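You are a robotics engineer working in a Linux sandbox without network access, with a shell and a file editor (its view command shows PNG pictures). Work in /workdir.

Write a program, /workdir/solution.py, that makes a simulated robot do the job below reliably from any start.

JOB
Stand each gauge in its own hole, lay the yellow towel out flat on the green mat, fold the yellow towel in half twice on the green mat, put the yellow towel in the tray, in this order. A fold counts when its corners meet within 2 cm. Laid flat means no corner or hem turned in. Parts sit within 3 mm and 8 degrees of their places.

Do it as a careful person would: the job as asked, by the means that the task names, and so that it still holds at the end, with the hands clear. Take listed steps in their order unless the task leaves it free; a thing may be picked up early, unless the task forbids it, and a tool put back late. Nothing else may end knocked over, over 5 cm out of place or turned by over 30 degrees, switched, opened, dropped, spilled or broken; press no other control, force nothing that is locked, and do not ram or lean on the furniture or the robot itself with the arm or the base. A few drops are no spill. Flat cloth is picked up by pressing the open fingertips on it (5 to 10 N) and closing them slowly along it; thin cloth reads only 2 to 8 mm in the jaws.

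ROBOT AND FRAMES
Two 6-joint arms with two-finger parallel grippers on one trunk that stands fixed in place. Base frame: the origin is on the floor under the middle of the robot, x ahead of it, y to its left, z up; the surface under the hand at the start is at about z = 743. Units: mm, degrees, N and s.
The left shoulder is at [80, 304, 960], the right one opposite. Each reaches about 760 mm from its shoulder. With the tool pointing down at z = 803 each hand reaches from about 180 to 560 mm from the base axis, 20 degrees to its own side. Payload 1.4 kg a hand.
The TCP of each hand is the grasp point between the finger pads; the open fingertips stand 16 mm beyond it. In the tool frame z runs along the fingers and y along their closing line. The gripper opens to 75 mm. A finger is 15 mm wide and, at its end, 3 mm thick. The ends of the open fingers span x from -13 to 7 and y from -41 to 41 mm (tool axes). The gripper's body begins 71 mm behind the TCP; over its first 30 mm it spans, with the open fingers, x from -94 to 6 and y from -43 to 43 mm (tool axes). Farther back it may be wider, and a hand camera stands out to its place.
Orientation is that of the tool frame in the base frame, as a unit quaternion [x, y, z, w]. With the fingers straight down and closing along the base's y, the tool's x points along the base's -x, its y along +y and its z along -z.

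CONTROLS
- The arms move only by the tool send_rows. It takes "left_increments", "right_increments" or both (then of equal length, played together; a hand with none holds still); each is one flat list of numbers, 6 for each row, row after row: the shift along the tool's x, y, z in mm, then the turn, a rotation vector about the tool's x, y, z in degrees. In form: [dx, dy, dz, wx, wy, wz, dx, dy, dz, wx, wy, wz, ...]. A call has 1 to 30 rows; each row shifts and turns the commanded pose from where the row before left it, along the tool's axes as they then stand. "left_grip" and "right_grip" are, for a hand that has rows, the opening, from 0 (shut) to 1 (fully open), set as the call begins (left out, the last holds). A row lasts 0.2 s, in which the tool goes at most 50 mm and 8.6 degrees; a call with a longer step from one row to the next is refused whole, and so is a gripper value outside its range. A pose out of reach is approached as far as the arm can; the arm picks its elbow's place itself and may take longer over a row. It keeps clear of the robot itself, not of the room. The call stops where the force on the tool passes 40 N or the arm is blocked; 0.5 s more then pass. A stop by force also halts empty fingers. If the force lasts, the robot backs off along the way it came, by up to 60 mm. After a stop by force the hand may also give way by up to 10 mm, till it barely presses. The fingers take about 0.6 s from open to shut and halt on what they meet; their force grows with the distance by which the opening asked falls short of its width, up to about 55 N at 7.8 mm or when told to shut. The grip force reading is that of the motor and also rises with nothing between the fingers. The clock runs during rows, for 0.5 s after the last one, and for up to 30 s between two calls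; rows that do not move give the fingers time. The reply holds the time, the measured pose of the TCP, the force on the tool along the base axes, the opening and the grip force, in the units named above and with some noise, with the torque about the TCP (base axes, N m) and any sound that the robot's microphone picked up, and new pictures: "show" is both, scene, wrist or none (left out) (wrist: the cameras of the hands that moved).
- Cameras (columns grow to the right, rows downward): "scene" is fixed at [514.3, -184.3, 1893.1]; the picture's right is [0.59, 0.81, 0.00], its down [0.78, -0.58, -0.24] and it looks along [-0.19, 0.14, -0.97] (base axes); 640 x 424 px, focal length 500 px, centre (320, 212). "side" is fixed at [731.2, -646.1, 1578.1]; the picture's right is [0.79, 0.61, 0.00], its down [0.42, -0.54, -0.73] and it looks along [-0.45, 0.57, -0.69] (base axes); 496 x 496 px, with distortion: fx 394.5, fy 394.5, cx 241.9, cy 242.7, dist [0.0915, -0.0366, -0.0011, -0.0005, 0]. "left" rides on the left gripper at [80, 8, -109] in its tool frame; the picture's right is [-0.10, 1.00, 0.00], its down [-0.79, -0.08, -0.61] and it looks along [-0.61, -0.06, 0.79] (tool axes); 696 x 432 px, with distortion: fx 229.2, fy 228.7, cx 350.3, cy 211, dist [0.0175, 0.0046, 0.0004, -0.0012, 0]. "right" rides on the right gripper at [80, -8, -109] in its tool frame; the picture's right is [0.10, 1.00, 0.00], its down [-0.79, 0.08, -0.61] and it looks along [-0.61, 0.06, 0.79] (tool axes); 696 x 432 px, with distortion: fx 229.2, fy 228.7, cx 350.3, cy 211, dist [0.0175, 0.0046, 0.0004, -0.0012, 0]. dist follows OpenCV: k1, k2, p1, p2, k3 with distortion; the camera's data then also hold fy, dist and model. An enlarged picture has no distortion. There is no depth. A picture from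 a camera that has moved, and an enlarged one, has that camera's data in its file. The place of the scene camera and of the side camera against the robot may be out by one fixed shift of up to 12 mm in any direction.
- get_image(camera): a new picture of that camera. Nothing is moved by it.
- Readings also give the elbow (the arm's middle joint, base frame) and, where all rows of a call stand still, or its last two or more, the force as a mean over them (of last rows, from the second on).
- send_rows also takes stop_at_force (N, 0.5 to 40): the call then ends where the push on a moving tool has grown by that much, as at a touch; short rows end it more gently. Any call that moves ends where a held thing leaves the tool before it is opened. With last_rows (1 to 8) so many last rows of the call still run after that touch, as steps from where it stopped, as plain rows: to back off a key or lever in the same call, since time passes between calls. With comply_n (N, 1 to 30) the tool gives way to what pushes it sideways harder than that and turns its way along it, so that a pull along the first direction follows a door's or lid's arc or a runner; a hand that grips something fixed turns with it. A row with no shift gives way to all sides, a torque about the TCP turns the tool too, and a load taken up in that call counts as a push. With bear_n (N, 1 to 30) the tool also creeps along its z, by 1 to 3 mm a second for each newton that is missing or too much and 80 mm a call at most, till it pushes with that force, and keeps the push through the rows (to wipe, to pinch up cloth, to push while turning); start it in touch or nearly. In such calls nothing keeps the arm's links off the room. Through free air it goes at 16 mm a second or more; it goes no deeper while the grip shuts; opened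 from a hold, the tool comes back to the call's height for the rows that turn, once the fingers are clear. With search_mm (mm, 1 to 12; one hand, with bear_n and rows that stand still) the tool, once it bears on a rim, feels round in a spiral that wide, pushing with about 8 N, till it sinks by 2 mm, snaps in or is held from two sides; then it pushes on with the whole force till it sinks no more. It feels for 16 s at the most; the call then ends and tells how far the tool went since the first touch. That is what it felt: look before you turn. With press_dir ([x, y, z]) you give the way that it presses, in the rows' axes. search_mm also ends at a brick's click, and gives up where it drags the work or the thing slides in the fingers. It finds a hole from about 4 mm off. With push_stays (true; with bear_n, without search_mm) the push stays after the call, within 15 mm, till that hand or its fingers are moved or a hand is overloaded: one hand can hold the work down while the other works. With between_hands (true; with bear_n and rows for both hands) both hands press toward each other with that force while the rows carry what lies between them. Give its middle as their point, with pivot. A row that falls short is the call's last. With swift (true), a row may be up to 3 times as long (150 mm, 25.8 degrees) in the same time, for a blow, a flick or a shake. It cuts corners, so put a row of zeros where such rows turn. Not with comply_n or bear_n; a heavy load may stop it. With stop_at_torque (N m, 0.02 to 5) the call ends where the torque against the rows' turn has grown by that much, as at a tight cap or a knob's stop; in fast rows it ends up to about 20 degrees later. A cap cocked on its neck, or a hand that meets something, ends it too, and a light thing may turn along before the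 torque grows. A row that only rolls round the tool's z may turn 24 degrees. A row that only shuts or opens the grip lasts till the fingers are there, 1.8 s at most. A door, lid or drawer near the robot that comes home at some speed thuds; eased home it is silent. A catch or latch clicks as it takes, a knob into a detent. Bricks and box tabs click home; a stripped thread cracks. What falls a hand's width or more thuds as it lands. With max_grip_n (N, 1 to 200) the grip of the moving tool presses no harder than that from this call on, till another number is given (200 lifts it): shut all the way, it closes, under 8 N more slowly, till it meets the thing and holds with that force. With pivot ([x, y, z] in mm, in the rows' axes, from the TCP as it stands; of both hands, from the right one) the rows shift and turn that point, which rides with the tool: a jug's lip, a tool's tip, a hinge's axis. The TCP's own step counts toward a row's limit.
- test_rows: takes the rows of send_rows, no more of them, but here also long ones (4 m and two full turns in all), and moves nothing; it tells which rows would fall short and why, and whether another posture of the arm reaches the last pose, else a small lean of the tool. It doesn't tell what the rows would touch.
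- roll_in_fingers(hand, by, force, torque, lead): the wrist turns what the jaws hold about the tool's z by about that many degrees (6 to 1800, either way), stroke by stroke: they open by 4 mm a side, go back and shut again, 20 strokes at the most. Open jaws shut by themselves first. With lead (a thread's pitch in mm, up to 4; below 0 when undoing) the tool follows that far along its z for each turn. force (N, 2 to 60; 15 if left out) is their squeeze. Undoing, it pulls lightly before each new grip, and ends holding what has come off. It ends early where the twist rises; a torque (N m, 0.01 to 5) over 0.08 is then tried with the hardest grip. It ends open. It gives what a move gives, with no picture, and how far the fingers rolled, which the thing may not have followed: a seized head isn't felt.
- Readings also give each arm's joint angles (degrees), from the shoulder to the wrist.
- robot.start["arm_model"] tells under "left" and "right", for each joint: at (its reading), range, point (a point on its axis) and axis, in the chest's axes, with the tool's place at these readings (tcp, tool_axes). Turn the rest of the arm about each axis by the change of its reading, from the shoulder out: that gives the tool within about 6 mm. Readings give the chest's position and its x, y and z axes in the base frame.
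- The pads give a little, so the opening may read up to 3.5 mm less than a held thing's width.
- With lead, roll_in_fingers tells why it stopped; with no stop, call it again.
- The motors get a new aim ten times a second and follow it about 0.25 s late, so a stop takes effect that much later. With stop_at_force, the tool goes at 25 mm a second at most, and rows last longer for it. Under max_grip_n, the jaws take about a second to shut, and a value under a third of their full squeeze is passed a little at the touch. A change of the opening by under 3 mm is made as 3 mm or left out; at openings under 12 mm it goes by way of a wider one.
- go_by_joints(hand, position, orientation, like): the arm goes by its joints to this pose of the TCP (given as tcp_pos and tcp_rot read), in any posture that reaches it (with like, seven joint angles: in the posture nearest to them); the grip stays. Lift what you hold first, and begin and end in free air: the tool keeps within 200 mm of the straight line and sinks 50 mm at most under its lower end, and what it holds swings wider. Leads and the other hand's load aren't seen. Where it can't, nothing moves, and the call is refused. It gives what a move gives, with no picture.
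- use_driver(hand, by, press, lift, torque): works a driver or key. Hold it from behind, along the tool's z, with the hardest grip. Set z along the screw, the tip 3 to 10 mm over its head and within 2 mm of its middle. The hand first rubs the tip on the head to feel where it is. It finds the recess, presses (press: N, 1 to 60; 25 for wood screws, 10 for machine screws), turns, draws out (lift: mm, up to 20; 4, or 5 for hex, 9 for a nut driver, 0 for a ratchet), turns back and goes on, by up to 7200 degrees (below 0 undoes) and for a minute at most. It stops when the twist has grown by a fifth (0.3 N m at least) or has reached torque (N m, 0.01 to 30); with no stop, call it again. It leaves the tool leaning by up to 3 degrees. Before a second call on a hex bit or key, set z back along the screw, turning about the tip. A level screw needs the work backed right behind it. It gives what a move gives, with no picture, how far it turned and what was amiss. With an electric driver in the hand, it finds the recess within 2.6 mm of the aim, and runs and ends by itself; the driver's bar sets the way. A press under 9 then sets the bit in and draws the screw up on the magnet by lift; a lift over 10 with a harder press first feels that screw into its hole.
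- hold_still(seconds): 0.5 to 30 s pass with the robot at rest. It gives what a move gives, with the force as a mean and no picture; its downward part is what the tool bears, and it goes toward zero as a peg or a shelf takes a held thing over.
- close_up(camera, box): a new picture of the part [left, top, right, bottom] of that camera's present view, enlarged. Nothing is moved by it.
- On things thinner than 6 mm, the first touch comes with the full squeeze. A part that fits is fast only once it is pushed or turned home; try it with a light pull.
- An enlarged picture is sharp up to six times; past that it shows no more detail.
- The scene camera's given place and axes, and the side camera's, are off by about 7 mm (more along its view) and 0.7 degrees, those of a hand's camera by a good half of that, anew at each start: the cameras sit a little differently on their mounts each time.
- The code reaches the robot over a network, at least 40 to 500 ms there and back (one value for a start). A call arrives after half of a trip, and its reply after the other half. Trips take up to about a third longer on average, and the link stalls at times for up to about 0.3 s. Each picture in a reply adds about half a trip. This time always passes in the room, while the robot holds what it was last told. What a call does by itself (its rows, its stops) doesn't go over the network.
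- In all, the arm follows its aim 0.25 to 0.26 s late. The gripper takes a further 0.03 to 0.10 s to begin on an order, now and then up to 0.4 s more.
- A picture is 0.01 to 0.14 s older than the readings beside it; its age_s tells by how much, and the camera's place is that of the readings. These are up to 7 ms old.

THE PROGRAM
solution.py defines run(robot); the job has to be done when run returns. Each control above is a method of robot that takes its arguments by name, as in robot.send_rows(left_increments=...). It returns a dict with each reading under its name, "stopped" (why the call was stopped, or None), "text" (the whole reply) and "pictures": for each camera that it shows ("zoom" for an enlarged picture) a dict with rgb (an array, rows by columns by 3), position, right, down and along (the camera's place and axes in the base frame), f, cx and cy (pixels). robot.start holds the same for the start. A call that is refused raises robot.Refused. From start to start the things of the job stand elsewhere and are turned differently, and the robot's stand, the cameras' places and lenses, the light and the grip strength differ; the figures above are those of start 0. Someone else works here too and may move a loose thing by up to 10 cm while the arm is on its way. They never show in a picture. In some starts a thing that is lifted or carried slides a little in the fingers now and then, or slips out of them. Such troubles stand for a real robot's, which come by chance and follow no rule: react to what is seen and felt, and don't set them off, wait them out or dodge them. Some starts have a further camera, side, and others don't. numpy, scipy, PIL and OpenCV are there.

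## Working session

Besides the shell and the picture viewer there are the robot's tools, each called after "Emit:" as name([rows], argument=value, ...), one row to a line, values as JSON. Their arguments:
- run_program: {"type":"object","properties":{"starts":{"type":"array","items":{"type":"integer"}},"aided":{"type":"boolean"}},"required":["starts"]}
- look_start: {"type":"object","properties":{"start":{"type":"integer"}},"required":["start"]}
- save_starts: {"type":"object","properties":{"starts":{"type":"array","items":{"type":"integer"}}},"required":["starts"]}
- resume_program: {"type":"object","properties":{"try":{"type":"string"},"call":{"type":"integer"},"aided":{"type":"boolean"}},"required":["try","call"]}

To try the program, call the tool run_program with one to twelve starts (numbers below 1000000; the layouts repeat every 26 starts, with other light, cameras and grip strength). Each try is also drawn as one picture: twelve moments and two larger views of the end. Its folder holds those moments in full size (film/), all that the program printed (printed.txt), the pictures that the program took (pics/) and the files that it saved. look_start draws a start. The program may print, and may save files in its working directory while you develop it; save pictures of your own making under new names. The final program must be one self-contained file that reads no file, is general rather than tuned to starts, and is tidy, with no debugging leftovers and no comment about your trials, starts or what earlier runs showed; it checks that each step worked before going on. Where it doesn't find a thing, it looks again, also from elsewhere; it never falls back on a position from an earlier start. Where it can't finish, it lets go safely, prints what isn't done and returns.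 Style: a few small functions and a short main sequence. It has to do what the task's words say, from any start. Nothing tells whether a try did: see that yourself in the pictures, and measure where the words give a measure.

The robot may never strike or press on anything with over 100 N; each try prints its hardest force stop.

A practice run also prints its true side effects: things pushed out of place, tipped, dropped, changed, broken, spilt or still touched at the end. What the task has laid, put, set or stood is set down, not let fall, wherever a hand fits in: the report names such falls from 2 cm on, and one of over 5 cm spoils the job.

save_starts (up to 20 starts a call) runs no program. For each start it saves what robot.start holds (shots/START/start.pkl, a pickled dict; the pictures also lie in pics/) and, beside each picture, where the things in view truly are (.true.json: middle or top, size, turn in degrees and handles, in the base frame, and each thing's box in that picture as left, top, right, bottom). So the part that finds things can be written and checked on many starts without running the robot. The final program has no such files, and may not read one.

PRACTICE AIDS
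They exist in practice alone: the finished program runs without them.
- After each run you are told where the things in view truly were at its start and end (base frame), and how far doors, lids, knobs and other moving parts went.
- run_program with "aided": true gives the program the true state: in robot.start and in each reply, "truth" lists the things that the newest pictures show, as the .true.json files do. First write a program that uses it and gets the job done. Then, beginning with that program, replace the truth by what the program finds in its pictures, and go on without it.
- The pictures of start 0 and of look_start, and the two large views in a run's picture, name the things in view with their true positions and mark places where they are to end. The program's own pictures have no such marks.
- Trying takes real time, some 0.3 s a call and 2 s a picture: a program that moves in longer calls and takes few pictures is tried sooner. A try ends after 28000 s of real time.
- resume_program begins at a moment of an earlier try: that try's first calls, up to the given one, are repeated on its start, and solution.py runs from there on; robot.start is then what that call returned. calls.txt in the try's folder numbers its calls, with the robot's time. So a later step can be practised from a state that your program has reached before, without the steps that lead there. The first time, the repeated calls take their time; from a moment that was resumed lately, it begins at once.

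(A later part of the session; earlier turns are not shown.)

Emit:
run_program(starts=[2,8,17,19,20,33,36,40,41,49,51,53], aided=true)

```text
start 2: the program ran to its end; ended at 26 s after 41 calls; force stops 0; side effects: none; picture: runs/006_start2/film.png
truly, at the start (base frame, mm): oak block middle [581.0, 369.0, 755.0], turned -156.0 degrees; sixteen millimetre gauge middle [350.0, 355.0, 771.0], turned 38.0 degrees; twenty millimetre gauge middle [329.0, 451.0, 771.0], turned -106.0 degrees; twenty-four millimetre gauge middle [220.0, 215.0, 771.0], turned -139.0 degrees; twenty-eight millimetre gauge middle [395.0, 324.0, 771.0], turned 86.0 degrees; thirty-two millimetre gauge middle [464.0, 227.0, 771.0], turned -171.0 degrees; thirty-six millimetre gauge middle [335.0, 245.0, 771.0], turned -96.0 degrees; forty millimetre gauge middle [241.0, 318.0, 771.0], turned -150.0 degrees; yellow towel middle [306.0, -195.0, 762.0], its own corners [[308.0, -246.0, 744.0], [375.0, -261.0, 777.0], [420.0, -151.0, 744.0], [208.0, -70.0, 744.0]], 33% lying open; green mat top [455.0, -100.0, 743.0], turned -90.0 degrees; tray top [370.0, -485.0, 744.0], turned -90.0 degrees
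truly, at the end (base frame, mm): oak block middle [581.0, 369.0, 755.0], turned -156.0 degrees; sixteen millimetre gauge middle [350.0, 355.0, 771.0], turned 38.0 degrees; twenty millimetre gauge middle [329.0, 451.0, 771.0], turned -106.0 degrees; twenty-four millimetre gauge middle [220.0, 215.0, 771.0], turned -139.0 degrees; twenty-eight millimetre gauge middle [395.0, 324.0, 771.0], turned 86.0 degrees; thirty-two millimetre gauge middle [464.0, 227.0, 771.0], turned -171.0 degrees; thirty-six millimetre gauge middle [335.0, 245.0, 771.0], turned -96.0 degrees; forty millimetre gauge middle [241.0, 318.0, 771.0], turned -150.0 degrees; yellow towel middle [306.0, -195.0, 762.0], its own corners [[308.0, -246.0, 744.0], [375.0, -261.0, 777.0], [420.0, -151.0, 744.0], [208.0, -70.0, 744.0]], 33% lying open; green mat top [455.0, -100.0, 743.0], turned -90.0 degrees; tray top [370.0, -485.0, 744.0], turned -90.0 degrees; tray middle [370.0, -485.0, 755.0], turned -90.0 degrees
[14 11s] calib [   3.5    0.7    0.5   -0.3    1.2    0.6    5.   -11.2   10.6   -3.1    1.2    0.3  458.6 -103.1    1. ] 3.66 [array([-1.5, -2.6, -2.2]), array([1.4, 2.4, 0.3])]
[14 11s] mat err [ 3.6 -3.1  1. ]
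[18 16s] scene [ 7.3 19.1 -6.3 -0.6  0.2 -1.6] 0.12 184
[20 16s] side [  6.1   9.3 -21.1  -0.1  -0.4  -0.6] 0.28 194
[22 18s] err [-29.3  79.9 -18.8] [ 0.6 -2.3 19.9]
[25 20s] err [-22.3  62.2 -17.2] [ 1.2 -2.4 15.2]
[34 23s] err [-4.3  1.4  3.4] [ 1.1 -0.5 -0.1]
[37 26s] err [ 0.2 -0.2 -1.4] [ 0.2  0.3 -0.1]
real 48 cpu 1

start 8: the program ran to its end; ended at 26 s after 45 calls; force stops 0; side effects: none; picture: runs/006_start8/film.png
truly, at the start (base frame, mm): oak block middle [532.0, 297.0, 755.0], turned -72.0 degrees; sixteen millimetre gauge middle [416.0, 358.0, 771.0], turned -154.0 degrees; twenty millimetre gauge middle [356.0, 326.0, 771.0], turned -8.0 degrees; twenty-four millimetre gauge middle [359.0, 259.0, 771.0], turned -20.0 degrees; twenty-eight millimetre gauge middle [295.0, 363.0, 771.0], turned 137.0 degrees; thirty-two millimetre gauge middle [416.0, 302.0, 771.0], turned 71.0 degrees; thirty-six millimetre gauge middle [380.0, 416.0, 771.0], turned 33.0 degrees; forty millimetre gauge middle [601.0, 451.0, 771.0], turned -25.0 degrees; yellow towel middle [364.0, -148.0, 764.0], its own corners [[345.0, -200.0, 744.0], [413.0, -244.0, 757.0], [444.0, -191.0, 744.0], [337.0, 3.0, 744.0]], 27% lying open; green mat top [505.0, -50.0, 743.0], turned -90.0 degrees; tray top [420.0, -435.0, 744.0], turned -90.0 degrees
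truly, at the end (base frame, mm): oak block middle [532.0, 297.0, 755.0], turned -72.0 degrees; sixteen millimetre gauge middle [416.0, 358.0, 771.0], turned -154.0 degrees; twenty millimetre gauge middle [356.0, 326.0, 771.0], turned -8.0 degrees; twenty-four millimetre gauge middle [359.0, 259.0, 771.0], turned -20.0 degrees; twenty-eight millimetre gauge middle [295.0, 363.0, 771.0], turned 137.0 degrees; thirty-two millimetre gauge middle [416.0, 302.0, 771.0], turned 71.0 degrees; thirty-six millimetre gauge middle [380.0, 416.0, 771.0], turned 33.0 degrees; forty millimetre gauge middle [601.0, 451.0, 771.0], turned -25.0 degrees; yellow towel middle [364.0, -148.0, 764.0], its own corners [[345.0, -200.0, 744.0], [413.0, -244.0, 757.0], [444.0, -191.0, 744.0], [337.0, 3.0, 744.0]], 27% lying open; green mat top [505.0, -50.0, 743.0], turned -90.0 degrees; tray top [420.0, -435.0, 744.0], turned -90.0 degrees; tray middle [420.0, -435.0, 755.0], turned -90.0 degrees
[14 11s] calib [  9.   18.2  33.9   1.9   1.7  -0.5  -2.7  -4.1   2.    0.8   1.1  -2.8 503.3 -47.9   0.3] 2.79 [array([-2. , -2.2,  5.1]), array([-2.5, -0. ,  5.5])]
[14 11s] mat err [-1.7  2.1  0.3]
[18 15s] scene [ 15.1  12.8 -13.1  -0.6   0.3  -0.8] 0.16 184
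[20 15s] side [-1.7 -8.3  2.9 -0.1  0.1 -0.6] 0.18 185
[22 16s] err [-67.1 136.8 -36.7] [ 2.1 -3.9 46.6]
[25 20s] err [-63.7  98.3 -22.2] [ 4.3 -6.3 36.3]
[34 23s] err [-10.5  -1.3  -7.1] [ 1.6  1.  -0.3]
[37 26s] err [-1.6 -0.5 -3.3] [-0.   0.9 -0.1]
real 52 cpu 1

start 17: the program ran to its end; ended at 29 s after 41 calls; force stops 0; side effects: none; picture: runs/006_start17/film.png
truly, at the start (base frame, mm): oak block middle [550.0, 379.0, 755.0], turned 5.0 degrees; sixteen millimetre gauge middle [303.0, 321.0, 771.0], turned 169.0 degrees; twenty millimetre gauge middle [479.0, 287.0, 771.0], turned 136.0 degrees; twenty-four millimetre gauge middle [335.0, 502.0, 771.0], turned 30.0 degrees; twenty-eight millimetre gauge middle [250.0, 307.0, 771.0], turned -156.0 degrees; thirty-two millimetre gauge middle [575.0, 277.0, 771.0], turned 25.0 degrees; thirty-six millimetre gauge middle [224.0, 382.0, 771.0], turned -24.0 degrees; forty millimetre gauge middle [352.0, 406.0, 771.0], turned -81.0 degrees; yellow towel middle [295.0, -172.0, 764.0], its own corners [[267.0, -184.0, 744.0], [298.0, -278.0, 768.0], [289.0, -227.0, 779.0], [191.0, -38.0, 744.0]], 28% lying open; green mat top [455.0, 0.0, 743.0], turned -90.0 degrees; tray top [370.0, -385.0, 744.0], turned -90.0 degrees; tray middle [370.0, -385.0, 755.0], turned -90.0 degrees
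truly, at the end (base frame, mm): oak block middle [550.0, 379.0, 755.0], turned 5.0 degrees; sixteen millimetre gauge middle [303.0, 321.0, 771.0], turned 169.0 degrees; twenty millimetre gauge middle [479.0, 287.0, 771.0], turned 136.0 degrees; twenty-four millimetre gauge middle [335.0, 502.0, 771.0], turned 30.0 degrees; twenty-eight millimetre gauge middle [250.0, 307.0, 771.0], turned -156.0 degrees; thirty-two millimetre gauge middle [575.0, 277.0, 771.0], turned 25.0 degrees; thirty-six millimetre gauge middle [224.0, 382.0, 771.0], turned -24.0 degrees; forty millimetre gauge middle [352.0, 406.0, 771.0], turned -81.0 degrees; yellow towel middle [295.0, -172.0, 764.0], its own corners [[267.0, -184.0, 744.0], [298.0, -278.0, 768.0], [289.0, -227.0, 779.0], [191.0, -38.0, 744.0]], 28% lying open; green mat top [455.0, 0.0, 743.0], turned -90.0 degrees; tray top [370.0, -385.0, 744.0], turned -90.0 degrees; tray middle [370.0, -385.0, 755.0], turned -90.0 degrees
[14 12s] calib [  7.9  23.7  15.4   0.1   2.8  -0.4   0.3  -2.1   0.8   2.2   0.2  -3.2 448.7  -1.2   0.1] 3.04 [array([ 4.8, -2.6, -0.9]), array([-0.7,  1.5,  5.8])]
[14 12s] mat err [-6.3 -1.2  0.1]
[18 17s] scene [  7.1  -1.5 -12.    0.1  -0.3   0.2] 0.18 117
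[20 17s] side [-0.7 -2.  -3.  -0.  -0.3  0.2] 0.19 163
[22 19s] err [-37.   53.7 -23.3] [ 1.  -3.3 27.2]
[25 22s] err [-28.8  43.  -20.9] [ 1.4 -3.2 20.9]
[34 26s] err [-5.5 -4.7  7.7] [ 1.  -0.8 -0.5]
[37 28s] err [0.  0.2 0.1] [-0.  -0.1 -0. ]
real 52 cpu 1

start 19: the program ran to its end; ended at 28 s after 46 calls; force stops 0; side effects: none; picture: runs/006_start19/film.png
truly, at the start (base frame, mm): oak block middle [602.0, 281.0, 755.0], turned -19.0 degrees; sixteen millimetre gauge middle [362.0, 372.0, 771.0], turned 145.0 degrees; twenty millimetre gauge middle [465.0, 163.0, 771.0], turned -115.0 degrees; twenty-four millimetre gauge middle [549.0, 158.0, 771.0], turned -159.0 degrees; twenty-eight millimetre gauge middle [358.0, 247.0, 771.0], turned 152.0 degrees; thirty-two millimetre gauge middle [295.0, 219.0, 771.0], turned -92.0 degrees; thirty-six millimetre gauge middle [412.0, 197.0, 771.0], turned 1.0 degrees; forty millimetre gauge middle [616.0, 154.0, 771.0], turned -11.0 degrees; yellow towel middle [363.0, -211.0, 762.0], its own corners [[369.0, -260.0, 744.0], [465.0, -249.0, 744.0], [446.0, -249.0, 749.0], [289.0, -58.0, 744.0]], 31% lying open; green mat top [555.0, -150.0, 743.0], turned -90.0 degrees; tray top [470.0, -535.0, 744.0], turned -90.0 degrees
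truly, at the end (base frame, mm): oak block middle [602.0, 281.0, 755.0], turned -19.0 degrees; sixteen millimetre gauge middle [362.0, 372.0, 771.0], turned 145.0 degrees; twenty millimetre gauge middle [465.0, 163.0, 771.0], turned -115.0 degrees; twenty-four millimetre gauge middle [549.0, 158.0, 771.0], turned -159.0 degrees; twenty-eight millimetre gauge middle [358.0, 247.0, 771.0], turned 152.0 degrees; thirty-two millimetre gauge middle [295.0, 219.0, 771.0], turned -92.0 degrees; thirty-six millimetre gauge middle [412.0, 197.0, 771.0], turned 1.0 degrees; forty millimetre gauge middle [616.0, 154.0, 771.0], turned -11.0 degrees; yellow towel middle [363.0, -211.0, 762.0], its own corners [[369.0, -260.0, 744.0], [465.0, -249.0, 744.0], [446.0, -249.0, 749.0], [289.0, -58.0, 744.0]], 31% lying open; green mat top [555.0, -150.0, 743.0], turned -90.0 degrees; tray top [470.0, -535.0, 744.0], turned -90.0 degrees; tray middle [470.0, -535.0, 755.0], turned -90.0 degrees
[15 11s] calib [   7.5   14.1   30.1   -0.1    0.3   -1.5    5.8    3.2   -3.5    0.    -0.1   -1.3  548.4 -145.8    1.3] 1.99 [None, array([ 4. , -2.9,  0.6])]
[15 11s] mat err [-6.6  4.2  1.3]
[19 15s] scene [  3.2 -11.1   0.7  -0.1  -0.2  -1.5] 0.14 184
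[21 15s] side [38.  -6.   1.3  0.3 -0.2 -0.8] 0.11 161
[23 17s] err [-62.8 216.6 -42. ] [ 1.7 -4.3 44.6]
[26 20s] err [-75.1 177.9 -38.2] [ 2.9 -4.6 38.8]
[35 23s] err [-15.4  -8.6 -12.1] [ 0.5  1.5 -1. ]
[38 26s] err [-2.8  0.4 -3.7] [0.3 0.9 0. ]
real 54 cpu 1

start 20: the program ran to its end; ended at 38 s after 44 calls; force stops 0; side effects: none; picture: runs/006_start20/film.png
truly, at the start (base frame, mm): oak block middle [712.0, 334.0, 755.0], turned 16.0 degrees; sixteen millimetre gauge middle [353.0, 384.0, 771.0], turned 157.0 degrees; twenty millimetre gauge middle [357.0, 318.0, 771.0], turned 133.0 degrees; twenty-four millimetre gauge middle [567.0, 433.0, 771.0], turned -64.0 degrees; twenty-eight millimetre gauge middle [503.0, 395.0, 771.0], turned -7.0 degrees; thirty-two millimetre gauge middle [360.0, 442.0, 771.0], turned -31.0 degrees; thirty-six millimetre gauge middle [410.0, 261.0, 771.0], turned 115.0 degrees; forty millimetre gauge middle [487.0, 273.0, 771.0], turned -135.0 degrees; yellow towel middle [409.0, -160.0, 763.0], its own corners [[421.0, -202.0, 744.0], [522.0, -185.0, 744.0], [536.0, -138.0, 744.0], [307.0, -67.0, 744.0]], 29% lying open; green mat top [555.0, -50.0, 743.0], turned -90.0 degrees; tray top [470.0, -435.0, 744.0], turned -90.0 degrees
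truly, at the end (base frame, mm): oak block middle [712.0, 334.0, 755.0], turned 16.0 degrees; sixteen millimetre gauge middle [353.0, 384.0, 771.0], turned 157.0 degrees; twenty millimetre gauge middle [357.0, 318.0, 771.0], turned 133.0 degrees; twenty-four millimetre gauge middle [567.0, 433.0, 771.0], turned -64.0 degrees; twenty-eight millimetre gauge middle [503.0, 395.0, 771.0], turned -7.0 degrees; thirty-two millimetre gauge middle [360.0, 442.0, 771.0], turned -31.0 degrees; thirty-six millimetre gauge middle [410.0, 261.0, 771.0], turned 115.0 degrees; forty millimetre gauge middle [487.0, 273.0, 771.0], turned -135.0 degrees; yellow towel middle [409.0, -160.0, 763.0], its own corners [[421.0, -202.0, 744.0], [522.0, -185.0, 744.0], [536.0, -138.0, 744.0], [307.0, -67.0, 744.0]], 29% lying open; green mat top [555.0, -50.0, 743.0], turned -90.0 degrees; tray top [470.0, -435.0, 744.0], turned -90.0 degrees; tray middle [470.0, -435.0, 755.0], turned -90.0 degrees
[14 15s] calib [ -2.9 -52.6  -9.4  -6.   -5.7   1.3   3.1   3.9  -1.1  -1.3   0.1   3.3 555.6 -49.4  -0.1] 3.75 [array([-1.9,  1. ,  5.8]), array([ 2.7, -1.8,  2.1])]
[14 15s] mat err [ 0.6  0.6 -0.1]
[18 21s] scene [ 3.3 -0.4 -4.7 -0.4 -0.  -0.1] 0.14 218
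[20 21s] side [ -3.3   4.  -11.2   0.2  -0.1   0.2] 0.12 240
[22 24s] err [-48.4  99.5 -27. ] [ 1.5 -3.4 34.5]
[25 27s] err [-41.8  78.2 -18.3] [ 3.  -4.5 28.1]
[34 32s] err [-4.3 -6.   6.4] [ 1.  -1.1 -0.9]
[37 36s] err [-1.9  0.5 -3.7] [-0.2  0.4  0.3]
real 60 cpu 2

start 33: the program ran to its end; ended at 26 s after 42 calls; force stops 0; side effects: none; picture: runs/006_start33/film.png
truly, at the start (base frame, mm): oak block middle [613.0, 405.0, 755.0], turned 13.0 degrees; sixteen millimetre gauge middle [356.0, 399.0, 771.0], turned 4.0 degrees; twenty millimetre gauge middle [457.0, 529.0, 771.0], turned -146.0 degrees; twenty-four millimetre gauge middle [474.0, 462.0, 771.0], turned 29.0 degrees; twenty-eight millimetre gauge middle [400.0, 371.0, 771.0], turned 151.0 degrees; thirty-two millimetre gauge middle [360.0, 500.0, 771.0], turned -91.0 degrees; thirty-six millimetre gauge middle [525.0, 589.0, 771.0], turned 156.0 degrees; forty millimetre gauge middle [330.0, 564.0, 771.0], turned -46.0 degrees; yellow towel middle [376.0, -97.0, 762.0], its own corners [[378.0, -144.0, 744.0], [473.0, -140.0, 744.0], [461.0, -54.0, 744.0], [324.0, 23.0, 744.0]], 31% lying open; green mat top [555.0, 50.0, 743.0], turned -90.0 degrees; tray top [470.0, -335.0, 744.0], turned -90.0 degrees
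truly, at the end (base frame, mm): oak block middle [613.0, 405.0, 755.0], turned 13.0 degrees; sixteen millimetre gauge middle [356.0, 399.0, 771.0], turned 4.0 degrees; twenty millimetre gauge middle [457.0, 529.0, 771.0], turned -146.0 degrees; twenty-four millimetre gauge middle [474.0, 462.0, 771.0], turned 29.0 degrees; twenty-eight millimetre gauge middle [400.0, 371.0, 771.0], turned 151.0 degrees; thirty-two millimetre gauge middle [360.0, 500.0, 771.0], turned -91.0 degrees; thirty-six millimetre gauge middle [525.0, 589.0, 771.0], turned 156.0 degrees; forty millimetre gauge middle [330.0, 564.0, 771.0], turned -46.0 degrees; yellow towel middle [376.0, -97.0, 762.0], its own corners [[378.0, -144.0, 744.0], [473.0, -140.0, 744.0], [461.0, -54.0, 744.0], [324.0, 23.0, 744.0]], 31% lying open; green mat top [555.0, 50.0, 743.0], turned -90.0 degrees; tray top [470.0, -335.0, 744.0], turned -90.0 degrees; tray middle [470.0, -335.0, 755.0], turned -90.0 degrees
[15 12s] calib [-10.8   0.5  19.   -0.5   1.9   4.1  15.3   4.4  -4.2   1.6  -2.2   0.6 551.7  37.2  -1.8] 2.23 [None, array([ 0.9, -5. , -2.3])]
[15 12s] mat err [ -3.3 -12.8  -1.8]
[19 17s] scene [-13.1  -2.3 -13.6  -0.2   0.1   1.8] 0.14 210
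[21 17s] side [-19.5  -3.2  -7.2  -0.1   1.1   1.1] 0.1 169
[23 19s] err [-46.8  41.9 -31.3] [ 1.1 -3.6 34.4]
[26 22s] err [-38.8  35.1 -31.2] [ 1.1 -3.1 27.9]
[35 25s] err [-0.3  0.   0.6] [ 0.4  0.  -0.1]
[35 25s] err [-0.3  0.   0.6] [ 0.4  0.  -0.1]
real 49 cpu 1

start 36: the program ran to its end; ended at 29 s after 40 calls; force stops 0; side effects: none; picture: runs/006_start36/film.png
truly, at the start (base frame, mm): oak block middle [438.0, 243.0, 755.0], turned 0.0 degrees; sixteen millimetre gauge middle [292.0, 219.0, 771.0], turned 17.0 degrees; twenty millimetre gauge middle [451.0, 337.0, 771.0], turned 165.0 degrees; twenty-four millimetre gauge middle [319.0, 440.0, 771.0], turned 117.0 degrees; twenty-eight millimetre gauge middle [366.0, 371.0, 771.0], turned 139.0 degrees; thirty-two millimetre gauge middle [234.0, 225.0, 771.0], turned 109.0 degrees; thirty-six millimetre gauge middle [218.0, 334.0, 771.0], turned -46.0 degrees; forty millimetre gauge middle [450.0, 450.0, 771.0], turned 9.0 degrees; yellow towel middle [332.0, -209.0, 762.0], its own corners [[334.0, -256.0, 744.0], [428.0, -248.0, 744.0], [442.0, -181.0, 744.0], [247.0, -82.0, 744.0]], 31% lying open; green mat top [455.0, -100.0, 743.0], turned -90.0 degrees; tray top [370.0, -485.0, 744.0], turned -90.0 degrees; tray middle [370.0, -485.0, 755.0], turned -90.0 degrees
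truly, at the end (base frame, mm): oak block middle [438.0, 243.0, 755.0], turned 0.0 degrees; sixteen millimetre gauge middle [292.0, 219.0, 771.0], turned 17.0 degrees; twenty millimetre gauge middle [451.0, 337.0, 771.0], turned 165.0 degrees; twenty-four millimetre gauge middle [319.0, 440.0, 771.0], turned 117.0 degrees; twenty-eight millimetre gauge middle [366.0, 371.0, 771.0], turned 139.0 degrees; thirty-two millimetre gauge middle [234.0, 225.0, 771.0], turned 109.0 degrees; thirty-six millimetre gauge middle [218.0, 334.0, 771.0], turned -46.0 degrees; forty millimetre gauge middle [450.0, 450.0, 771.0], turned 9.0 degrees; yellow towel middle [332.0, -209.0, 762.0], its own corners [[334.0, -256.0, 744.0], [428.0, -248.0, 744.0], [442.0, -181.0, 744.0], [247.0, -82.0, 744.0]], 31% lying open; green mat top [455.0, -100.0, 743.0], turned -90.0 degrees; tray top [370.0, -485.0, 744.0], turned -90.0 degrees; tray middle [370.0, -485.0, 755.0], turned -90.0 degrees
[14 12s] calib [  1.   -6.7  -4.7  -1.2  -3.1  -0.3  -6.1   8.    1.1   0.1   1.7  -1.6 454.9 -91.    1.3] 2.21 [array([2.9, 3.2, 5.4]), array([ 1.8, -0.4,  5. ])]
[14 12s] mat err [-0.1  9.   1.3]
[18 17s] scene [14.7 -1.9  4.   0.3  0.4 -0.7] 0.18 195
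[20 17s] side [16.5  1.8  2.7  0.5 -0.5 -0.8] 0.16 189
[22 19s] err [-32.8  92.7 -21.2] [ 0.8 -3.4 24.4]
[25 22s] err [-28.5  71.3 -17.7] [ 2.1 -3.5 18.3]
[34 26s] err [-13.6  -1.9  -4.3] [ 1.8  1.5 -0.5]
[36 28s] err [-0.3 -0.  -0.3] [0.2 0.2 0. ]
real 50 cpu 1

start 40: the program ran to its end; ended at 26 s after 40 calls; force stops 0; side effects: none; picture: runs/006_start40/film.png
truly, at the start (base frame, mm): oak block middle [480.0, 310.0, 755.0], turned -90.0 degrees; sixteen millimetre gauge middle [331.0, 239.0, 771.0], turned 147.0 degrees; twenty millimetre gauge middle [354.0, 301.0, 771.0], turned -41.0 degrees; twenty-four millimetre gauge middle [447.0, 463.0, 771.0], turned -56.0 degrees; twenty-eight millimetre gauge middle [229.0, 248.0, 771.0], turned -18.0 degrees; thirty-two millimetre gauge middle [360.0, 461.0, 771.0], turned -87.0 degrees; thirty-six millimetre gauge middle [217.0, 347.0, 771.0], turned -41.0 degrees; forty millimetre gauge middle [287.0, 422.0, 771.0], turned 168.0 degrees; yellow towel middle [275.0, -215.0, 760.0], its own corners [[267.0, -260.0, 744.0], [363.0, -304.0, 771.0], [371.0, -223.0, 744.0], [193.0, -87.0, 743.0]], 30% lying open; green mat top [455.0, -50.0, 743.0], turned -90.0 degrees; tray top [370.0, -435.0, 744.0], turned -90.0 degrees
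truly, at the end (base frame, mm): oak block middle [480.0, 310.0, 755.0], turned -90.0 degrees; sixteen millimetre gauge middle [331.0, 239.0, 771.0], turned 147.0 degrees; twenty millimetre gauge middle [354.0, 301.0, 771.0], turned -41.0 degrees; twenty-four millimetre gauge middle [447.0, 463.0, 771.0], turned -56.0 degrees; twenty-eight millimetre gauge middle [229.0, 248.0, 771.0], turned -18.0 degrees; thirty-two millimetre gauge middle [360.0, 461.0, 771.0], turned -87.0 degrees; thirty-six millimetre gauge middle [217.0, 347.0, 771.0], turned -41.0 degrees; forty millimetre gauge middle [287.0, 422.0, 771.0], turned 168.0 degrees; yellow towel middle [275.0, -215.0, 760.0], its own corners [[267.0, -260.0, 744.0], [363.0, -304.0, 771.0], [371.0, -223.0, 744.0], [193.0, -87.0, 743.0]], 30% lying open; green mat top [455.0, -50.0, 743.0], turned -90.0 degrees; tray top [370.0, -435.0, 744.0], turned -90.0 degrees; tray middle [370.0, -435.0, 755.0], turned -90.0 degrees
[14 12s] calib [ 11.4   0.8  -6.2  -0.3  -1.5  -4.6   9.    3.2  -3.4   3.3  -1.9  -2.  446.3 -49.2  -0.5] 2.55 [array([ 1. ,  1.5, -2.9]), array([2.3, 1.7, 2.3])]
[14 12s] mat err [-8.7  0.8 -0.5]
[18 16s] scene [-0.5  4.7  0.6 -0.1  0.2  0.5] 0.15 122
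[20 16s] side [-14.8   5.9   0.5  -0.1   0.2   0.6] 0.13 157
[22 18s] err [-34.6  75.5 -18.6] [ 1.  -3.3 25.1]
[25 21s] err [-27.5  57.2 -14.4] [ 2.3 -3.7 18.5]
[34 24s] err [-10.9   1.6  -4.1] [1.7 1.  0.1]
[36 26s] err [-0.3  0.3  0.5] [ 0.2  0.2 -0.2]
real 48 cpu 1

start 41: the program ran to its end; ended at 45 s after 44 calls; force stops 0; side effects: none; picture: runs/006_start41/film.png
truly, at the start (base frame, mm): oak block middle [641.0, 312.0, 755.0], turned -149.0 degrees; sixteen millimetre gauge middle [409.0, 396.0, 771.0], turned 61.0 degrees; twenty millimetre gauge middle [343.0, 198.0, 771.0], turned 134.0 degrees; twenty-four millimetre gauge middle [461.0, 402.0, 771.0], turned -132.0 degrees; twenty-eight millimetre gauge middle [320.0, 360.0, 771.0], turned 30.0 degrees; thirty-two millimetre gauge middle [397.0, 245.0, 771.0], turned -168.0 degrees; thirty-six millimetre gauge middle [464.0, 263.0, 771.0], turned -72.0 degrees; forty millimetre gauge middle [571.0, 440.0, 771.0], turned -113.0 degrees; yellow towel middle [341.0, -259.0, 761.0], its own corners [[319.0, -291.0, 744.0], [315.0, -402.0, 784.0], [371.0, -271.0, 779.0], [273.0, -161.0, 747.0]], 29% lying open; green mat top [555.0, -100.0, 743.0], turned -90.0 degrees; tray top [470.0, -485.0, 744.0], turned -90.0 degrees
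truly, at the end (base frame, mm): oak block middle [641.0, 312.0, 755.0], turned -149.0 degrees; sixteen millimetre gauge middle [409.0, 396.0, 771.0], turned 61.0 degrees; twenty millimetre gauge middle [343.0, 198.0, 771.0], turned 134.0 degrees; twenty-four millimetre gauge middle [461.0, 402.0, 771.0], turned -132.0 degrees; twenty-eight millimetre gauge middle [320.0, 360.0, 771.0], turned 30.0 degrees; thirty-two millimetre gauge middle [397.0, 245.0, 771.0], turned -168.0 degrees; thirty-six millimetre gauge middle [464.0, 263.0, 771.0], turned -72.0 degrees; forty millimetre gauge middle [571.0, 440.0, 771.0], turned -113.0 degrees; yellow towel middle [341.0, -259.0, 761.0], its own corners [[319.0, -291.0, 744.0], [315.0, -402.0, 784.0], [371.0, -271.0, 779.0], [273.0, -161.0, 747.0]], 29% lying open; green mat top [555.0, -100.0, 743.0], turned -90.0 degrees; tray top [470.0, -485.0, 744.0], turned -90.0 degrees; tray middle [470.0, -485.0, 755.0], turned -90.0 degrees
[14 16s] calib [ -21.6    2.8   -5.     0.2    5.2    0.9    6.   -12.3    8.5   -1.5    0.1   -4.   560.6 -112.4    1.1] 1.59 [array([0.3, 3. , 6.1]), array([ 2.3, -2.3,  8.5])]
[14 16s] mat err [  5.6 -12.4   1.1]
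[18 23s] scene [ 14.5  -0.1 -14.3   0.2  -0.4  -1. ] 0.2 107
[20 23s] side [ 12.5  11.6 -14.1  -0.1  -0.6  -0.4] 0.15 178
[22 28s] err [-0.6 -4.2 -3. ] [-0.1 -0.2 -0.6]
[25 31s] err [ 0.7 -2.6 -1.9] [ 0.  -0.2 -0.2]
[34 38s] err [ 1.7  2.  -1.4] [-0.2 -0.5  0.5]
[37 42s] err [ 2.  -0.5  1.3] [-0.1 -0.5  0.1]
real 66 cpu 1

start 49: the program ran to its end; ended at 27 s after 44 calls; force stops 0; side effects: none; picture: runs/006_start49/film.png
truly, at the start (base frame, mm): oak block middle [568.0, 266.0, 755.0], turned 87.0 degrees; sixteen millimetre gauge middle [384.0, 198.0, 771.0], turned -172.0 degrees; twenty millimetre gauge middle [386.0, 322.0, 771.0], turned -122.0 degrees; twenty-four millimetre gauge middle [328.0, 260.0, 771.0], turned 106.0 degrees; twenty-eight millimetre gauge middle [392.0, 251.0, 771.0], turned 43.0 degrees; thirty-two millimetre gauge middle [470.0, 313.0, 771.0], turned -13.0 degrees; thirty-six millimetre gauge middle [487.0, 420.0, 771.0], turned -60.0 degrees; forty millimetre gauge middle [330.0, 315.0, 771.0], turned -19.0 degrees; yellow towel middle [325.0, -245.0, 761.0], its own corners [[323.0, -290.0, 744.0], [423.0, -296.0, 744.0], [457.0, -248.0, 744.0], [264.0, -126.0, 730.0]], 29% lying open; green mat top [555.0, -100.0, 743.0], turned -90.0 degrees; tray top [470.0, -485.0, 744.0], turned -90.0 degrees; tray middle [470.0, -485.0, 755.0], turned -90.0 degrees
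truly, at the end (base frame, mm): oak block middle [568.0, 266.0, 755.0], turned 87.0 degrees; sixteen millimetre gauge middle [384.0, 198.0, 771.0], turned -172.0 degrees; twenty millimetre gauge middle [386.0, 322.0, 771.0], turned -122.0 degrees; twenty-four millimetre gauge middle [328.0, 260.0, 771.0], turned 106.0 degrees; twenty-eight millimetre gauge middle [392.0, 251.0, 771.0], turned 43.0 degrees; thirty-two millimetre gauge middle [470.0, 313.0, 771.0], turned -13.0 degrees; thirty-six millimetre gauge middle [487.0, 420.0, 771.0], turned -60.0 degrees; forty millimetre gauge middle [330.0, 315.0, 771.0], turned -19.0 degrees; yellow towel middle [325.0, -245.0, 761.0], its own corners [[323.0, -290.0, 744.0], [423.0, -296.0, 744.0], [457.0, -248.0, 744.0], [264.0, -126.0, 730.0]], 29% lying open; green mat top [555.0, -100.0, 743.0], turned -90.0 degrees; tray top [470.0, -485.0, 744.0], turned -90.0 degrees; tray middle [470.0, -485.0, 755.0], turned -90.0 degrees
[14 12s] calib [ -17.4    4.2   -3.5   -0.4    3.8   -4.2   -2.1   -6.1    0.7   -2.     4.7    0.1  559.2 -114.5    0.6] 1.76 [array([3.6, 1.3, 5.2]), array([0.8, 3.1, 2.4])]
[14 12s] mat err [  4.2 -14.5   0.6]
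[18 16s] scene [-0.7 18.4 -9.7 -0.3 -0.1 -0.9] 0.1 162
[20 16s] side [-4.5 -4.6 -2.5  0.  -0.6 -0.8] 0.13 177
[22 18s] err [-6.4 17.5 -9. ] [ 0.1 -0.5  3.5]
[25 21s] err [-3.8  9.4 -7.5] [ 0.1 -0.6  2.1]
[34 23s] err [ 4.7 -0.1  0.9] [ 0.1 -0.4 -0.1]
[37 26s] err [-0.9 -0.1 -1.3] [ 0.   0.2 -0. ]
real 50 cpu 1

start 51: the program ran to its end; ended at 35 s after 40 calls; force stops 0; side effects: none; picture: runs/006_start51/film.png
truly, at the start (base frame, mm): oak block middle [584.0, 365.0, 755.0], turned -110.0 degrees; sixteen millimetre gauge middle [235.0, 425.0, 771.0], turned 38.0 degrees; twenty millimetre gauge middle [236.0, 368.0, 771.0], turned 34.0 degrees; twenty-four millimetre gauge middle [280.0, 504.0, 771.0], turned 166.0 degrees; twenty-eight millimetre gauge middle [338.0, 452.0, 771.0], turned -9.0 degrees; thirty-two millimetre gauge middle [333.0, 382.0, 771.0], turned -82.0 degrees; thirty-six millimetre gauge middle [367.0, 545.0, 771.0], turned 23.0 degrees; forty millimetre gauge middle [469.0, 497.0, 771.0], turned 180.0 degrees; yellow towel middle [327.0, -130.0, 765.0], its own corners [[326.0, -179.0, 744.0], [428.0, -179.0, 745.0], [435.0, -139.0, 744.0], [258.0, -18.0, 744.0]], 27% lying open; green mat top [455.0, 0.0, 743.0], turned -90.0 degrees; tray top [370.0, -385.0, 744.0], turned -90.0 degrees; tray middle [370.0, -385.0, 755.0], turned -90.0 degrees
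truly, at the end (base frame, mm): oak block middle [584.0, 365.0, 755.0], turned -110.0 degrees; sixteen millimetre gauge middle [235.0, 425.0, 771.0], turned 38.0 degrees; twenty millimetre gauge middle [236.0, 368.0, 771.0], turned 34.0 degrees; twenty-four millimetre gauge middle [280.0, 504.0, 771.0], turned 166.0 degrees; twenty-eight millimetre gauge middle [338.0, 452.0, 771.0], turned -9.0 degrees; thirty-two millimetre gauge middle [333.0, 382.0, 771.0], turned -82.0 degrees; thirty-six millimetre gauge middle [367.0, 545.0, 771.0], turned 23.0 degrees; forty millimetre gauge middle [469.0, 497.0, 771.0], turned 180.0 degrees; yellow towel middle [327.0, -130.0, 765.0], its own corners [[326.0, -179.0, 744.0], [428.0, -179.0, 745.0], [435.0, -139.0, 744.0], [258.0, -18.0, 744.0]], 27% lying open; green mat top [455.0, 0.0, 743.0], turned -90.0 degrees; tray top [370.0, -385.0, 744.0], turned -90.0 degrees; tray middle [370.0, -385.0, 755.0], turned -90.0 degrees
[15 15s] calib [ 10.6  -1.8  -0.3   0.4  -1.8  -3.3  -9.4  -0.6  -6.8   0.1   3.   -3.5 456.2   8.2   0.3] 2.33 [None, array([-0.4,  4.5, -1.5])]
[15 15s] mat err [1.2 8.2 0.3]
[19 20s] scene [ 27.8   4.6 -15.   -0.6  -0.2  -0.5] 0.14 143
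[21 20s] side [-125.    -1.9    1.6   -0.4    5.1   -0.2] 0.16 97
[23 23s] err [-37.4  51.5 -22.1] [ 1.3 -3.5 28.1]
[26 27s] err [-24.6  37.2 -17.6] [ 2.2 -3.9 20.1]
[35 32s] err [-9.5 -7.   2.8] [ 0.5 -0.1 -0.2]
[37 34s] err [-0.2 -0.6 -0.1] [-0.1  0.1 -0. ]
real 58 cpu 1

start 53: the program ran to its end; ended at 34 s after 43 calls; force stops 0; side effects: none; picture: runs/006_start53/film.png
truly, at the start (base frame, mm): oak block middle [567.0, 305.0, 755.0], turned -156.0 degrees; sixteen millimetre gauge middle [442.0, 327.0, 771.0], turned 140.0 degrees; twenty millimetre gauge middle [265.0, 307.0, 771.0], turned -77.0 degrees; twenty-four millimetre gauge middle [373.0, 345.0, 771.0], turned -66.0 degrees; twenty-eight millimetre gauge middle [537.0, 422.0, 771.0], turned 25.0 degrees; thirty-two millimetre gauge middle [388.0, 421.0, 771.0], turned -86.0 degrees; thirty-six millimetre gauge middle [250.0, 229.0, 771.0], turned 156.0 degrees; forty millimetre gauge middle [322.0, 278.0, 771.0], turned -43.0 degrees; yellow towel middle [374.0, -144.0, 764.0], its own corners [[379.0, -191.0, 744.0], [462.0, -206.0, 772.0], [487.0, -156.0, 744.0], [315.0, -13.0, 744.0]], 28% lying open; green mat top [505.0, -50.0, 743.0], turned -90.0 degrees; tray top [420.0, -435.0, 744.0], turned -90.0 degrees
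truly, at the end (base frame, mm): oak block middle [567.0, 305.0, 755.0], turned -156.0 degrees; sixteen millimetre gauge middle [442.0, 327.0, 771.0], turned 140.0 degrees; twenty millimetre gauge middle [265.0, 307.0, 771.0], turned -77.0 degrees; twenty-four millimetre gauge middle [373.0, 345.0, 771.0], turned -66.0 degrees; twenty-eight millimetre gauge middle [537.0, 422.0, 771.0], turned 25.0 degrees; thirty-two millimetre gauge middle [388.0, 421.0, 771.0], turned -86.0 degrees; thirty-six millimetre gauge middle [250.0, 229.0, 771.0], turned 156.0 degrees; forty millimetre gauge middle [322.0, 278.0, 771.0], turned -43.0 degrees; yellow towel middle [374.0, -144.0, 764.0], its own corners [[379.0, -191.0, 744.0], [462.0, -206.0, 772.0], [487.0, -156.0, 744.0], [315.0, -13.0, 744.0]], 28% lying open; green mat top [505.0, -50.0, 743.0], turned -90.0 degrees; tray top [420.0, -435.0, 744.0], turned -90.0 degrees; tray middle [420.0, -435.0, 755.0], turned -90.0 degrees
[14 14s] calib [ -1.8   5.1  -3.6   2.3   0.4  -0.1   0.9   2.7   0.4   0.6  -0.2  -0.2 506.9 -50.3  -1.1] 2.38 [array([3. , 0.3, 1.2]), array([-0.2,  1.2,  1.6])]
[14 14s] mat err [ 1.9 -0.3 -1.1]
[18 19s] scene [ 2.1  3.6  2.2 -0.1  0.6  0.8] 0.07 256
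[20 19s] side [-12.4   5.2 -13.9   0.2   0.8   0.5] 0.12 219
[22 22s] err [-22.5  46.2 -15.1] [ 0.6 -1.6 15.3]
[25 25s] err [-15.1  31.8 -13. ] [ 1.  -1.8 10.6]
[34 29s] err [-3.8  1.5  5.7] [ 2.1 -1.2 -0.4]
[37 33s] err [2.4 0.9 2.2] [ 0.1 -0.8  0. ]
real 55 cpu 1
```

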